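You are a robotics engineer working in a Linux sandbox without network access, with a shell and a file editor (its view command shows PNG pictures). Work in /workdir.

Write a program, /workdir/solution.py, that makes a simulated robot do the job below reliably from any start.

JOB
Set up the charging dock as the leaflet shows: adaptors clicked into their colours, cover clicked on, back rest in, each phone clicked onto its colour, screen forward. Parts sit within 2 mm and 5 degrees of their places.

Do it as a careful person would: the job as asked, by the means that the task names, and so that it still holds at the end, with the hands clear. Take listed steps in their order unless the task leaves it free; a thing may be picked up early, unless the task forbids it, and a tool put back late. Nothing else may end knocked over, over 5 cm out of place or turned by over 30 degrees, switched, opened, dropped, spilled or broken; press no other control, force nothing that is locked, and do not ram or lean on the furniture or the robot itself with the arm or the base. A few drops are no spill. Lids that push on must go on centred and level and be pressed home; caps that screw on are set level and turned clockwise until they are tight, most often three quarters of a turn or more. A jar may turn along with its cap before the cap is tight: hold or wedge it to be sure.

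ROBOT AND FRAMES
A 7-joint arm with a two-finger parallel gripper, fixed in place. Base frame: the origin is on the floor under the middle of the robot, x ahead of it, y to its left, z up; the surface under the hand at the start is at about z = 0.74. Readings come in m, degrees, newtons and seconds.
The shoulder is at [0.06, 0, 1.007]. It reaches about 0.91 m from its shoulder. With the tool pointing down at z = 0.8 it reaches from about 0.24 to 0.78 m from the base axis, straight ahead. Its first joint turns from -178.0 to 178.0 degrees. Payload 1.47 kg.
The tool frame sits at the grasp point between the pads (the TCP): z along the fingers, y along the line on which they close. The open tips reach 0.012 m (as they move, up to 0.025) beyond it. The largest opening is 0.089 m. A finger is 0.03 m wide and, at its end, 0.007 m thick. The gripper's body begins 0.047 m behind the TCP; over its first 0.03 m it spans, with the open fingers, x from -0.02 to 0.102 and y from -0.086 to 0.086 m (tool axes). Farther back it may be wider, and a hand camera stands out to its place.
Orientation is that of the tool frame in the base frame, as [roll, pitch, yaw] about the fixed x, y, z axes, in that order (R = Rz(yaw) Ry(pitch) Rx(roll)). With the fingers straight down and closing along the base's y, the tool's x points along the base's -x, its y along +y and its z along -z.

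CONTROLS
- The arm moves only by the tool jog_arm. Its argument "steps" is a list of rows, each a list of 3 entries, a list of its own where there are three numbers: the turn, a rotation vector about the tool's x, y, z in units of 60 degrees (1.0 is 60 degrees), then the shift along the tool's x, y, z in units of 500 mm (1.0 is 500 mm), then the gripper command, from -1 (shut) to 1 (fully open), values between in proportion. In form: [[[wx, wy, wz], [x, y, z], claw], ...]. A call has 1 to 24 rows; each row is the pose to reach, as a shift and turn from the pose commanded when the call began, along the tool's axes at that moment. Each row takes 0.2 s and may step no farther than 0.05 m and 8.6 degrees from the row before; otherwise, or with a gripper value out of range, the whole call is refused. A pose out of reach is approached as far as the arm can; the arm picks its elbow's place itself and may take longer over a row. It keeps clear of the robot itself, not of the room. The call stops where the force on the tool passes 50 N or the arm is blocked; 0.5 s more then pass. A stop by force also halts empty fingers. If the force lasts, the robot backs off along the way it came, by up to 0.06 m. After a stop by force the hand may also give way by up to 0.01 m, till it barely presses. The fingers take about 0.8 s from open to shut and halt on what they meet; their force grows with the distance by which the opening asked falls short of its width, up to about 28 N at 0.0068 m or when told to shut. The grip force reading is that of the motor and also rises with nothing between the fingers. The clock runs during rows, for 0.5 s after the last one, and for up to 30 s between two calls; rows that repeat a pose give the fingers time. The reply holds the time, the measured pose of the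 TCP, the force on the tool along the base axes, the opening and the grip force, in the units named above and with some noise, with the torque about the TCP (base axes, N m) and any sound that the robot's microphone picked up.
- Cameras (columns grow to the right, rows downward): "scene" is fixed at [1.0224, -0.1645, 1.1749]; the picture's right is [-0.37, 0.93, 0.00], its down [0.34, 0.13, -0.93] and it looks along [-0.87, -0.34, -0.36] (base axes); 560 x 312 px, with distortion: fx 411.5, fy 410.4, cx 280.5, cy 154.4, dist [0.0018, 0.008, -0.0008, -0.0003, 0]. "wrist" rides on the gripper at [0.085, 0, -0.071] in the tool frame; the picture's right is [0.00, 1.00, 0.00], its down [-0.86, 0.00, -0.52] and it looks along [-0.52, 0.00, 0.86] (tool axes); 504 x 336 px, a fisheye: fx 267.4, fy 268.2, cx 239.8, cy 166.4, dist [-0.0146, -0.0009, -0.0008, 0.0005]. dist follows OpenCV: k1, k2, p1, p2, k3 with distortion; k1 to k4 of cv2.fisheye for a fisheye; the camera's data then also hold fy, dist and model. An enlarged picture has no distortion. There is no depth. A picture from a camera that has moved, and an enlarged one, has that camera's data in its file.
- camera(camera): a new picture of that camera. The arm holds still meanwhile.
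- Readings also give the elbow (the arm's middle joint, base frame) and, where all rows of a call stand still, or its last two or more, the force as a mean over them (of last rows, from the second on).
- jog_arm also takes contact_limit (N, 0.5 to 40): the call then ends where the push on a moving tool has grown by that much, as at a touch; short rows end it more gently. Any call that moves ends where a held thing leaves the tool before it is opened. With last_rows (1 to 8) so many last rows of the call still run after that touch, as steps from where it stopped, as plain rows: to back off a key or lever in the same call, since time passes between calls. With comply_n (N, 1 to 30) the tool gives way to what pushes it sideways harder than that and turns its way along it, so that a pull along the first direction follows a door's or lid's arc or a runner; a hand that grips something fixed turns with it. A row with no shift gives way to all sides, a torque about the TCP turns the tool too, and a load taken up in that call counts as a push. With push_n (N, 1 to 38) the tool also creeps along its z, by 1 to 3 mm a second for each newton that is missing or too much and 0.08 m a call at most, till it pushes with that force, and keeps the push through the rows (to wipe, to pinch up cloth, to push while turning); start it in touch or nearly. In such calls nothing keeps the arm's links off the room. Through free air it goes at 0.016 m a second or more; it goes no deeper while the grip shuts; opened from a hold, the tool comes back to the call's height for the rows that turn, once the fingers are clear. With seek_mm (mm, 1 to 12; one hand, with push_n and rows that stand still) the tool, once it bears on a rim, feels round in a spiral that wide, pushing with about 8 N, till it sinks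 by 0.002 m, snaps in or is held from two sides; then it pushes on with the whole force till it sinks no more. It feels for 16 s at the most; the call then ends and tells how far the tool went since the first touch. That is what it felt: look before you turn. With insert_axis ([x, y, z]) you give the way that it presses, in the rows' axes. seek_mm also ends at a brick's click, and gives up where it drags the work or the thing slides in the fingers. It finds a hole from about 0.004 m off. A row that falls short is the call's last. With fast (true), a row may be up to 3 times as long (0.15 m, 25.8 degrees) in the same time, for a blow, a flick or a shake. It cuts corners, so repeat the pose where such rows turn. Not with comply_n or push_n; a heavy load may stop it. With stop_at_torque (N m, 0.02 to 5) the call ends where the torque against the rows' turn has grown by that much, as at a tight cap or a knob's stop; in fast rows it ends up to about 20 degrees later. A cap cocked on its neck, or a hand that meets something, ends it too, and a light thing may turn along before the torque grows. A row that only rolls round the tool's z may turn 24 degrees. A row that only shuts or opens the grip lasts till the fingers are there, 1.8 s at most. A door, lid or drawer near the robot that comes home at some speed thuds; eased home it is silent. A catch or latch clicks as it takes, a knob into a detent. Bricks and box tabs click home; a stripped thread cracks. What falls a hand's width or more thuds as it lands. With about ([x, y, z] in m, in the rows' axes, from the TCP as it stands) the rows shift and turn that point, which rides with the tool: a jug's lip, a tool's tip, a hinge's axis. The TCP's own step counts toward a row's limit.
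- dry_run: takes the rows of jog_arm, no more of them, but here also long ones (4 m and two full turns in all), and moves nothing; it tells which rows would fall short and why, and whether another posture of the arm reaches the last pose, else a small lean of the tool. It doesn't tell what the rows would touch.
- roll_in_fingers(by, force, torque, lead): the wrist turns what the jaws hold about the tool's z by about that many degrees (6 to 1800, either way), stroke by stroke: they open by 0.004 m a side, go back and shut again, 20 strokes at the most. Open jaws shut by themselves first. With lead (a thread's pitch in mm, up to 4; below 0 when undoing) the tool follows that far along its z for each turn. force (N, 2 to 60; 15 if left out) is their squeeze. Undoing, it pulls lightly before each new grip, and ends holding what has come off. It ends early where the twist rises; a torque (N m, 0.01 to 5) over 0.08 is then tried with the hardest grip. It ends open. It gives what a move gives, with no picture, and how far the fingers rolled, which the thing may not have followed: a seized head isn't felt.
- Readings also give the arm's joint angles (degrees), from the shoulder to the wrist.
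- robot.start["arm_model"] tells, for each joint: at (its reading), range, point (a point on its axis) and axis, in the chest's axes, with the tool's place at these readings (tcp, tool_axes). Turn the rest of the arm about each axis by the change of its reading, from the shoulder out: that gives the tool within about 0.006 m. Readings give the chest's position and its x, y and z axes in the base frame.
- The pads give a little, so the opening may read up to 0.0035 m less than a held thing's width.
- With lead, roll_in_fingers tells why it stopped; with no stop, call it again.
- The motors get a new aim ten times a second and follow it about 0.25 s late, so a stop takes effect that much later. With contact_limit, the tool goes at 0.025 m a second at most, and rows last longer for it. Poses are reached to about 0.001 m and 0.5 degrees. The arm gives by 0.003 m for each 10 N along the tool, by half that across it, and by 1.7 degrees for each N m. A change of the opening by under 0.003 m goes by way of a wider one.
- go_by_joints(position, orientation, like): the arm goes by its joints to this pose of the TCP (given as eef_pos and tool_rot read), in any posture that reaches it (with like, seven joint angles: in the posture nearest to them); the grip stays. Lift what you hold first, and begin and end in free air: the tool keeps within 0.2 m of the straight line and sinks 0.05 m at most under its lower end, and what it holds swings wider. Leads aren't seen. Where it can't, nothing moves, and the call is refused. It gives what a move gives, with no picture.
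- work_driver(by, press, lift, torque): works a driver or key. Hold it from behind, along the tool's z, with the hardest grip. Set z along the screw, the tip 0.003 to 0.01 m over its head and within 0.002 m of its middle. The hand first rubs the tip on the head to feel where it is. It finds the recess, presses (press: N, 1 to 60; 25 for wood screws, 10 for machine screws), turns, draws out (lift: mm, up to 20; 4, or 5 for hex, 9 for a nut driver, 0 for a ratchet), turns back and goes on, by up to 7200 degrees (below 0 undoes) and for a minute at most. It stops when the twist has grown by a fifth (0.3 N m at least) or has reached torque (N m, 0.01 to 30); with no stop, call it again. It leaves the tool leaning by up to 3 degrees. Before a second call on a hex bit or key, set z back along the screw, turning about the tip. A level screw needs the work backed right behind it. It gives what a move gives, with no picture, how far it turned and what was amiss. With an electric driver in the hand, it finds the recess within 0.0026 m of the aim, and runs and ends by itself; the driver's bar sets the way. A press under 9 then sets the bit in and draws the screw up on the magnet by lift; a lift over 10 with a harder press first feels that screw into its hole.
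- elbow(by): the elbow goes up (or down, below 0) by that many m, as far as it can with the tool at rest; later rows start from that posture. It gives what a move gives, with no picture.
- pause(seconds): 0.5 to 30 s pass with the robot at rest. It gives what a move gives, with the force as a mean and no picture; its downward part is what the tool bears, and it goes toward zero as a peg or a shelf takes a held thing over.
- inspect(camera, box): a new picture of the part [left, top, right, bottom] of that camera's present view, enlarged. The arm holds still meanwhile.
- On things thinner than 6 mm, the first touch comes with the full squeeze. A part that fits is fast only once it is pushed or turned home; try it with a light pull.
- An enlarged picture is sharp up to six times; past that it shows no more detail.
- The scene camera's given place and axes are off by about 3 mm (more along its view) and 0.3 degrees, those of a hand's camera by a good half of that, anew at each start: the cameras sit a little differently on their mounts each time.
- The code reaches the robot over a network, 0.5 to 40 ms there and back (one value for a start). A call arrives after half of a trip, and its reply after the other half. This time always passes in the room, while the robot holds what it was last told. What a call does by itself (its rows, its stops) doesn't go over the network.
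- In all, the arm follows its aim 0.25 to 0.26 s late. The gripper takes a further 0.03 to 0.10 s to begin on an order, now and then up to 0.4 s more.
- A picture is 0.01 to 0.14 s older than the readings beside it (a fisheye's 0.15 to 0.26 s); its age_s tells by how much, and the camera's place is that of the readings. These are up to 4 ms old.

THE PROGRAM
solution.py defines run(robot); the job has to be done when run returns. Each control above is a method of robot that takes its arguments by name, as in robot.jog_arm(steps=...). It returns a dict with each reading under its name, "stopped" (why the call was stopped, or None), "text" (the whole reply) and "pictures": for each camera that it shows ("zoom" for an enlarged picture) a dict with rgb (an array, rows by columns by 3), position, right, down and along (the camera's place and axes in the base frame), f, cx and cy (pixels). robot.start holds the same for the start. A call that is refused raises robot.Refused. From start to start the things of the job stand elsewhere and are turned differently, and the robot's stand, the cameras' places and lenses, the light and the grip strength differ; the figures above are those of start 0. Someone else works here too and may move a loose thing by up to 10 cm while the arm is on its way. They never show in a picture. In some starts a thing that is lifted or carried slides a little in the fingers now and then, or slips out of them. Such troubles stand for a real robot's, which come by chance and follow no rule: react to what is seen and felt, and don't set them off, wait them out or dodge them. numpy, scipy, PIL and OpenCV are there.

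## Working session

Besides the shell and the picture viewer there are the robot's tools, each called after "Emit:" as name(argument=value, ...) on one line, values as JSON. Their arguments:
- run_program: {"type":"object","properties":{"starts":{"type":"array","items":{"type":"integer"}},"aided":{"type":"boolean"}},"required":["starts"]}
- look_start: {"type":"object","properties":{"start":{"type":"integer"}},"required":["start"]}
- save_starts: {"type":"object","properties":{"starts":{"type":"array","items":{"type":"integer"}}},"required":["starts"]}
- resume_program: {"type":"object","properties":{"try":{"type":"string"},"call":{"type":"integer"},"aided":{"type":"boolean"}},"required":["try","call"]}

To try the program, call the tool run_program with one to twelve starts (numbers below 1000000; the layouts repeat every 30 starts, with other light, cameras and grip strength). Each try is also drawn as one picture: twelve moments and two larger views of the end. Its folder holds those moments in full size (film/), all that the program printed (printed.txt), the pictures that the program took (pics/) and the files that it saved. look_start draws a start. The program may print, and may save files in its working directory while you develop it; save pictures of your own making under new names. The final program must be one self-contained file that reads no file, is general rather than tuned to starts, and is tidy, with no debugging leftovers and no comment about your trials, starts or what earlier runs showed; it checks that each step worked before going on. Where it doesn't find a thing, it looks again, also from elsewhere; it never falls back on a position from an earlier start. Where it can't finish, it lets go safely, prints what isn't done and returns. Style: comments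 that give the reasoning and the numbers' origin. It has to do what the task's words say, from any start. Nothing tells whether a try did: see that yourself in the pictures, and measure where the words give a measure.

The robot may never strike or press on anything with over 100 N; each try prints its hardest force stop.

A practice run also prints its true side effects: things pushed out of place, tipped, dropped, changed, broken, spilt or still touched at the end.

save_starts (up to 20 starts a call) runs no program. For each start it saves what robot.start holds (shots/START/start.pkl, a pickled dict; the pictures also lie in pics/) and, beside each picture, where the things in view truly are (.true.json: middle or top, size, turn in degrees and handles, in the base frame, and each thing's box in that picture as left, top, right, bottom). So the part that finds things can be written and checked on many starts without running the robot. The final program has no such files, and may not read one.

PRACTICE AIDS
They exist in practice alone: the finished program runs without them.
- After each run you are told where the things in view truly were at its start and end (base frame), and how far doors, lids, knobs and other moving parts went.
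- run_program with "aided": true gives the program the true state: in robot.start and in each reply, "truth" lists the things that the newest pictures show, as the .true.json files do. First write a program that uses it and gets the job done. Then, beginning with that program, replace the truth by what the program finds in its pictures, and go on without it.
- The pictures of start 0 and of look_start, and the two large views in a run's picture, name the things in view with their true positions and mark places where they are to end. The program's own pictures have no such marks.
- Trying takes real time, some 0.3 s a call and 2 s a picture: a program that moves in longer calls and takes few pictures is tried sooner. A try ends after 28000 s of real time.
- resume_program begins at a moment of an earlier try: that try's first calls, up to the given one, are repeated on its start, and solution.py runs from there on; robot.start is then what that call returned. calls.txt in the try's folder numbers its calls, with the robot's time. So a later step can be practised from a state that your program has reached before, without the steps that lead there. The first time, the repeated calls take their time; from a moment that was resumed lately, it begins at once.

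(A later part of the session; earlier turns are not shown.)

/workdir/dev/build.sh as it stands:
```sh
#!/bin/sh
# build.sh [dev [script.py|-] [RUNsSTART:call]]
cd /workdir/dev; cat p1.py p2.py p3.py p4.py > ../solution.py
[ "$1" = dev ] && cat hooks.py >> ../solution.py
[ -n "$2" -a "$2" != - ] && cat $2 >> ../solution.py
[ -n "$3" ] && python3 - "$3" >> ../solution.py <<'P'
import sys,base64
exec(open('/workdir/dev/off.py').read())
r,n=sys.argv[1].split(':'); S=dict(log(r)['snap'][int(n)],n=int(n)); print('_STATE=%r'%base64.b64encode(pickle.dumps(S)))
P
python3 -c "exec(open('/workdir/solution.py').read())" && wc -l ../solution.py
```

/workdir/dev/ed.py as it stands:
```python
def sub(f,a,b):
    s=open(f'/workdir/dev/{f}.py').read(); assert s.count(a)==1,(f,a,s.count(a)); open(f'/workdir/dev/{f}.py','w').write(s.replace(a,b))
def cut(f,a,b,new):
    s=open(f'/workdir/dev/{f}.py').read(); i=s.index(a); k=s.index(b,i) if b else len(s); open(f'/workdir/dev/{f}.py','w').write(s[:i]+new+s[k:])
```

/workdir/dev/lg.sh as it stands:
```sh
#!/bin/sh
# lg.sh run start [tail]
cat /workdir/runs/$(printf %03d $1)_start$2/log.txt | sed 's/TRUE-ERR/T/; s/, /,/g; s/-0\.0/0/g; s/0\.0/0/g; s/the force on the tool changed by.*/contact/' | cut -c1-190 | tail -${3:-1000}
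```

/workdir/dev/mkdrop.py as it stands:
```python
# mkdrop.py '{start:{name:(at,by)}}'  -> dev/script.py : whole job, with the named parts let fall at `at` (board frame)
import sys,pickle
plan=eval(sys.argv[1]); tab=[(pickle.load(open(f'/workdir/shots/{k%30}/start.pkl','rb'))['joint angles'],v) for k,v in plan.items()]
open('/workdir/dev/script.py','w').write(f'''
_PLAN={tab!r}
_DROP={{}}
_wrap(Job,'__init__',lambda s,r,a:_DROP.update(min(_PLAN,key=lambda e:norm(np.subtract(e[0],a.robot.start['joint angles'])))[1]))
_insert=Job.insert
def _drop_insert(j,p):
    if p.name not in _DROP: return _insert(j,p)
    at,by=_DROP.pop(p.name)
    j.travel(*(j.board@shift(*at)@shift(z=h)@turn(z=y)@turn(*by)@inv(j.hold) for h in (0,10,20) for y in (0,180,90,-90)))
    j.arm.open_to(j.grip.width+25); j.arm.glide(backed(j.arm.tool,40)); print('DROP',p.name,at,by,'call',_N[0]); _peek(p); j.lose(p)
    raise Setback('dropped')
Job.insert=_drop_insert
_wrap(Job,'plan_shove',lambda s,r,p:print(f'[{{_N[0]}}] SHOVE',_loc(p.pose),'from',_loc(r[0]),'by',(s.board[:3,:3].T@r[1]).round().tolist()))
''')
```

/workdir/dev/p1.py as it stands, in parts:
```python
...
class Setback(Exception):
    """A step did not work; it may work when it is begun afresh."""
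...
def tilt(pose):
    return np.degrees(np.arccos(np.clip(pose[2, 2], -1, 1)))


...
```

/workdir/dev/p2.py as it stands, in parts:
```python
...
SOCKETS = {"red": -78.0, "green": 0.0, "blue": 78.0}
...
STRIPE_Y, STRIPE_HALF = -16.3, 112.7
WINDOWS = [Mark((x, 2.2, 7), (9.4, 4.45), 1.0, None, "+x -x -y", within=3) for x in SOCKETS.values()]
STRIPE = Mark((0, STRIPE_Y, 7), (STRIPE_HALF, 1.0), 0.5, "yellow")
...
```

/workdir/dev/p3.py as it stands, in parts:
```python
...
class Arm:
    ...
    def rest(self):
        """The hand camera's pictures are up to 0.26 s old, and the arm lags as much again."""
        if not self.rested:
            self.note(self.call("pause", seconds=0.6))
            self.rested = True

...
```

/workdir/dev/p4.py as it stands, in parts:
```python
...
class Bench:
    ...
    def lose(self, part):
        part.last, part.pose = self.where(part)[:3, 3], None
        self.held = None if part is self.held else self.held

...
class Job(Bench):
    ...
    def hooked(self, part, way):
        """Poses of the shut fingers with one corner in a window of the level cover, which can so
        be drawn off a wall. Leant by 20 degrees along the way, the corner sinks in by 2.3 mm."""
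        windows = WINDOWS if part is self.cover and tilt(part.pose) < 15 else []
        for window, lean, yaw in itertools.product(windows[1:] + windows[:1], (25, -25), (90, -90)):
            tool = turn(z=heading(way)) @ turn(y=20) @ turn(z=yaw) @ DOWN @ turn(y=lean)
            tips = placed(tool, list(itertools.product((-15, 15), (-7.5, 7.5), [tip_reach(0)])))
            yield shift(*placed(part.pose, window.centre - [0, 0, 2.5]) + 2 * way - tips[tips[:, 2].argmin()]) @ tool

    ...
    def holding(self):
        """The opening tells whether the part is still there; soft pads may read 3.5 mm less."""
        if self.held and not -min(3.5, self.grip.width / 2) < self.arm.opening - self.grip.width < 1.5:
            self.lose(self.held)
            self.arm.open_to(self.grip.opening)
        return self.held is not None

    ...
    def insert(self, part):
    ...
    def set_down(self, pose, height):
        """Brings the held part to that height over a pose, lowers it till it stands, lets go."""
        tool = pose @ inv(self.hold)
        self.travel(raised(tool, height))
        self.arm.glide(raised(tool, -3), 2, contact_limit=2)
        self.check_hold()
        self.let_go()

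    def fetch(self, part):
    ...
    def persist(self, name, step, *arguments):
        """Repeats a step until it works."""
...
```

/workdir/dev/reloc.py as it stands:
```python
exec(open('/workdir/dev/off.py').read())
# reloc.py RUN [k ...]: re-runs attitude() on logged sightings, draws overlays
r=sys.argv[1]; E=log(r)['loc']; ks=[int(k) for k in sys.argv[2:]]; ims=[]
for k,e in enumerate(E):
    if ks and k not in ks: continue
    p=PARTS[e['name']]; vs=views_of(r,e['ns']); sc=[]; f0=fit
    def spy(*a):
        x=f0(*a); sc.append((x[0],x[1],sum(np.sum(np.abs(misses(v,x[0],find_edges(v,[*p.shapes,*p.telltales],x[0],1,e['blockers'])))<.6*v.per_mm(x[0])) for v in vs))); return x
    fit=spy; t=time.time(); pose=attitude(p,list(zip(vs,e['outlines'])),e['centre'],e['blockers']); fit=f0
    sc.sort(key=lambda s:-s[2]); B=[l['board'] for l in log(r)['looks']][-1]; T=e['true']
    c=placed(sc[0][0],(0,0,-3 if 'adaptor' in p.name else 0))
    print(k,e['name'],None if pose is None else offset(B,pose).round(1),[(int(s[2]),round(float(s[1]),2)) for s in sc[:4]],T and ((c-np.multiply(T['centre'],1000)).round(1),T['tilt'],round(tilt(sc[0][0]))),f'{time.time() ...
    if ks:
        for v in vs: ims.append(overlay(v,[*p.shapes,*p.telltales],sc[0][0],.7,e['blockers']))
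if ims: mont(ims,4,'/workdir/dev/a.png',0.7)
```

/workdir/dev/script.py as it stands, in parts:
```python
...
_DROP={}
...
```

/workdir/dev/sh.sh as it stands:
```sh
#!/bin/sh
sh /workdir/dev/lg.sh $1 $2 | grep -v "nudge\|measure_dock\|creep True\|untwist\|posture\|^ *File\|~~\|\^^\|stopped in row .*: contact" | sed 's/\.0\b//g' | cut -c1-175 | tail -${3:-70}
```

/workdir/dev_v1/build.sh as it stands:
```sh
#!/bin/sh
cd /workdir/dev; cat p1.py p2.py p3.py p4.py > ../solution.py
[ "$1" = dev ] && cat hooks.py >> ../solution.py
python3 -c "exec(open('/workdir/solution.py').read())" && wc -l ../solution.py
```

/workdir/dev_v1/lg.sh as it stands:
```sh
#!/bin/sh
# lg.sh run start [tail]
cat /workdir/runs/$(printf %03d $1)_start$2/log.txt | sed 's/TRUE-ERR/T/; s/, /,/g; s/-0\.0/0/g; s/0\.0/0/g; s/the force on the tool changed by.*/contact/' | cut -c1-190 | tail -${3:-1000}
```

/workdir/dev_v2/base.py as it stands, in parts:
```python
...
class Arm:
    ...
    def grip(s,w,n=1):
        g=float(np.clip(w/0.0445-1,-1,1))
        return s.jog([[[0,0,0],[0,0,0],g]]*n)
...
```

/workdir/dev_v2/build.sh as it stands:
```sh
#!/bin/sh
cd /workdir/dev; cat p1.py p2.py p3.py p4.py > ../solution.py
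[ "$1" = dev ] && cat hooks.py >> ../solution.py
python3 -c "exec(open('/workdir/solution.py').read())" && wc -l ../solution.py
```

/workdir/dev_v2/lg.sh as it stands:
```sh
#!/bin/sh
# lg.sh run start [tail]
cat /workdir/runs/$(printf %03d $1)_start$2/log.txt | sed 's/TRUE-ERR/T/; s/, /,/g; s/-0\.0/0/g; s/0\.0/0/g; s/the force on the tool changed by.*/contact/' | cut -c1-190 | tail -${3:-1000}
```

```bash
cd /workdir && OMP_NUM_THREADS=1 python3 dev/reloc.py 36s3 6 | tail -1; cat > dev/e1.py <<'E'
exec(open('/workdir/dev/ed.py').read())
sub('p4','''        windows = WINDOWS if part is self.cover and tilt(part.pose) < 15 else []
        for window, lean, yaw in itertools.product(windows[1:] + windows[:1], (25, -25), (90, -90)):
''','''        windows = WINDOWS if part is self.cover and tilt(part.pose) < 15 else []
        for window, lean, yaw in itertools.product(windows, (25, -25), (90, -90)):
''')
sub('p2','''within=3) for x in SOCKETS.values()]''','''within=3) for x in (0, -78, 78)]''')
E
python3 dev/e1.py; python3 dev/mkdrop.py '{5:{}}'; cat >> dev/script.py <<'E'
def _SCRIPT(j):
    p=j.cover; j.lose(p) if p.pose is not None else 0
    for at in (None,(10,-53,12),(0,24,36),(0,-17,40),(0,40,36)):
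        if at: _DROP[p.name]=(at,(0,0,0))
        def go():
            j.arm.rest()
            if not j.holding(): j.fetch(p)
            if j.grip.goal is not None: j.set_down(j.grip.goal,20); j.lose(p); raise Setback('set right')
            if p.name in _DROP: j.insert(p)
        j.persist('cover',go); print('READY',_N[0])
TRIES=6
E
cp dev/script.py dev/script_cover.py; sh dev/build.sh dev script.py 37s5:413
```

```text
6 red phone [  -0.  -119.6   37.3  147.3 -103.5   -0. ] [(1370, 0.93), (1322, 0.93), (1319, 0.93), (1317, 0.93)] (array([0.3, 0.2, 0.4]), 180, 180) 2s
1645 ../solution.py
```

Emit:
resume_program(try="037_start5", call=413, aided=true)

```text
start 5: the program ran to its end; ended at 1098 s after 499 calls; force stops 0; side effects: none; picture: runs/039_start5/film.png
truly, at the start (base frame, m): white back rest middle [0.696, 0.05, 0.784], turned -90.0 degrees; red adaptor middle [0.648, 0.265, 0.766], turned -90.0 degrees; green adaptor middle [0.528, 0.265, 0.766], turned -90.0 degrees; blue adaptor middle [0.588, 0.265, 0.766], turned -90.0 degrees; dark dock cover middle [0.588, 0.348, 0.755], turned -167.0 degrees; red cased phone middle [0.666, -0.219, 0.812], turned -90.0 degrees; green cased phone middle [0.51, -0.145, 0.812], turned -90.0 degrees; blue cased phone middle [0.588, -0.182, 0.812], turned -90.0 degrees; white charging dock middle [0.598, 0.05, 0.76], turned -90.0 degrees; grey work board middle [0.588, 0.05, 0.755], turned -90.0 degrees
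truly, at the end (base frame, m): white back rest middle [0.696, 0.05, 0.784], turned -90.0 degrees; red adaptor middle [0.598, 0.128, 0.776], turned -90.0 degrees; green adaptor middle [0.598, 0.051, 0.776], turned -90.0 degrees; blue adaptor middle [0.598, -0.028, 0.777], turned -90.0 degrees; dark dock cover middle [0.542, 0.039, 0.768], turned -90.0 degrees; red cased phone middle [0.666, -0.219, 0.812], turned -90.0 degrees; green cased phone middle [0.51, -0.145, 0.812], turned -90.0 degrees; blue cased phone middle [0.588, -0.182, 0.812], turned -90.0 degrees; white charging dock middle [0.598, 0.05, 0.76], turned -90.0 degrees; grey work board middle [0.588, 0.05, 0.755], turned -90.0 degrees; dock leaflet middle [0.853, 0.096, 0.873], turned -93.0 degrees
READY 616
DROP dark cover (10, -53, 12) (0, 0, 0) call 622
   now at [11.2, -55.9, -3.7, -0.0, 0.0, -0.2] 53
cover, attempt 1: dropped
cover, attempt 2: it is not to be seen
cover, attempt 3: it is not to be seen
cover, attempt 4: it is not to be seen
cover, attempt 5: it is not to be seen
cover, attempt 6: it is not to be seen
Traceback (most recent call last):
<run_path>.Setback: cover: no success in 6 attempts
calls 912 real 736
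```

```bash
cd /workdir && sh dev/sh.sh 39 5 200 | grep -v "^  \[" | head -60
```

```text
[438] LOCATED dark cover views [422,432,438] [19,-66.5,-16.4,1.4,0.1,-0.6] shares [1,1,1,0.36] T [-0.2,0.4,0.4,1.4,0.1,0.5] tilt 0 5s
[438] SHOVE [19,-66.5,-16.4,1.4,0.1,-0.6] from [-56.1,-68.5,18.4,6.8,152.8,26.8] by [0,-27,0]
cover,attempt 1: there was no free grip
[470] LOCATED dark cover views [456,470] [19,-67.2,-16.2,0,0,-0.3] shares [1,0.99,0.96,0.5] T [-0.1,-0.3,0.6,0,0,-0.1] tilt 0 3s
[470] SHOVE [19,-67.2,-16.2,0,0,-0.3] from [-56.1,-69.6,18.4,6.3,152.9,26.9] by [0,-27,0]
cover,attempt 2: there was no free grip
[501] LOCATED dark cover views [486,501] [18.9,-68,-17.3,0,0,0] shares [0.95,0.9,0.9,0.6] T [-0.2,-0.1,-0.6,0,0,0.2] tilt 0 5s
[501] SHOVE [18.9,-68,-17.3,0,0,0] from [-56.2,-70.8,17.2,6,152.9,27] by [0,-27,0]
cover,attempt 3: there was no free grip
[534] LOCATED dark cover views [518,523,528,534] [17.6,-76.5,-16.8,0,0,4.3] shares [0.99,0.99,0.98,0.38] T [-0.6,-0.6,-0.1,0,0,0.5] tilt 0 10s
[534] SHOVE [17.6,-76.5,-16.8,0,0,4.3] from [-57.1,-84.9,17.7,0.2,153.6,28.3] by [2,-27,0]
cover,attempt 4: there was no free grip
[566] LOCATED dark cover views [550,555,566] [17.7,-77.6,-16.9,-1.7,0,4.6] shares [0.97,0.95,0.62,0.44] T [-0.5,-0.7,-0.2,-1.7,0.1,-0.2] tilt 0 4s
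[566] SHOVE [17.7,-77.6,-16.9,-1.7,0,4.6] from [-56.9,-86.3,17.7,-0.2,153.6,28.4] by [2,-27,0]
cover,attempt 5: there was no free grip
[599] LOCATED dark cover views [583,588,593,599] [17.4,-89,-16.8,0.8,0.2,12.1] shares [0.99,0.99,0.99,0.5] T [0.3,-0.2,-0.1,0.8,0.1,0.2] tilt 0 5s
[599] PICK dark cover [17.4,-89,-16.8,0.8,0.2,12.1] tips [-15,0,-4] w 40 56 polar [448,6,775,-96,-1,0]
READY 616
DROP dark cover (10,-53,12) (0,0,0) call 622
   now at [11.2,-55.9,-3.7,0,0,-0.2] 53
cover,attempt 1: dropped
[644] LOCATED dark cover views [629,644] None shares [0.21,0.19,0.18,0.17]  3s
cover,attempt 2: it is not to be seen
[704] LOCATED dark cover views [690,704] None shares [0.14,0.14,0.13,09]  2s
cover,attempt 3: it is not to be seen
cover,attempt 4: it is not to be seen
cover,attempt 5: it is not to be seen
[872] LOCATED dark cover views [856,861,872] None shares [06,04,03,03]  4s
cover,attempt 6: it is not to be seen
Traceback (most recent call last):
<run_path>.Setback: cover: no success in 6 attempts
calls 912 real 736
```

```bash
cd /workdir && ls dev && wc -l dev/p*.py && cat dev/build.sh
```

```text
M14.npy
a.png
b.png
base.py
build.sh
cal14.npy
drop.py
e1.py
ed.py
exp_head.py
fits.py
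hooks.py
lg.sh
mc.py
meas1.py
meas2.py
mkdrop.py
mont.py
off.py
p1.py
p2.py
p3.py
p4.py
plan.py
reloc.py
sc0.png
sc1.png
sc2.png
script.py
script_cover.py
sh.sh
show.py
survey.py
survey2.py
t1.py
t2.py
t3.py
t4.py
t5.py
t6.py
  353 dev/p1.py
  249 dev/p2.py
  186 dev/p3.py
  675 dev/p4.py
   62 dev/plan.py
 1525 total
#!/bin/sh
# build.sh [dev [script.py|-] [RUNsSTART:call]]
cd /workdir/dev; cat p1.py p2.py p3.py p4.py > ../solution.py
[ "$1" = dev ] && cat hooks.py >> ../solution.py
[ -n "$2" -a "$2" != - ] && cat $2 >> ../solution.py
[ -n "$3" ] && python3 - "$3" >> ../solution.py <<'P'
import sys,base64
exec(open('/workdir/dev/off.py').read())
r,n=sys.argv[1].split(':'); S=dict(log(r)['snap'][int(n)],n=int(n)); print('_STATE=%r'%base64.b64encode(pickle.dumps(S)))
P
python3 -c "exec(open('/workdir/solution.py').read())" && wc -l ../solution.py
```

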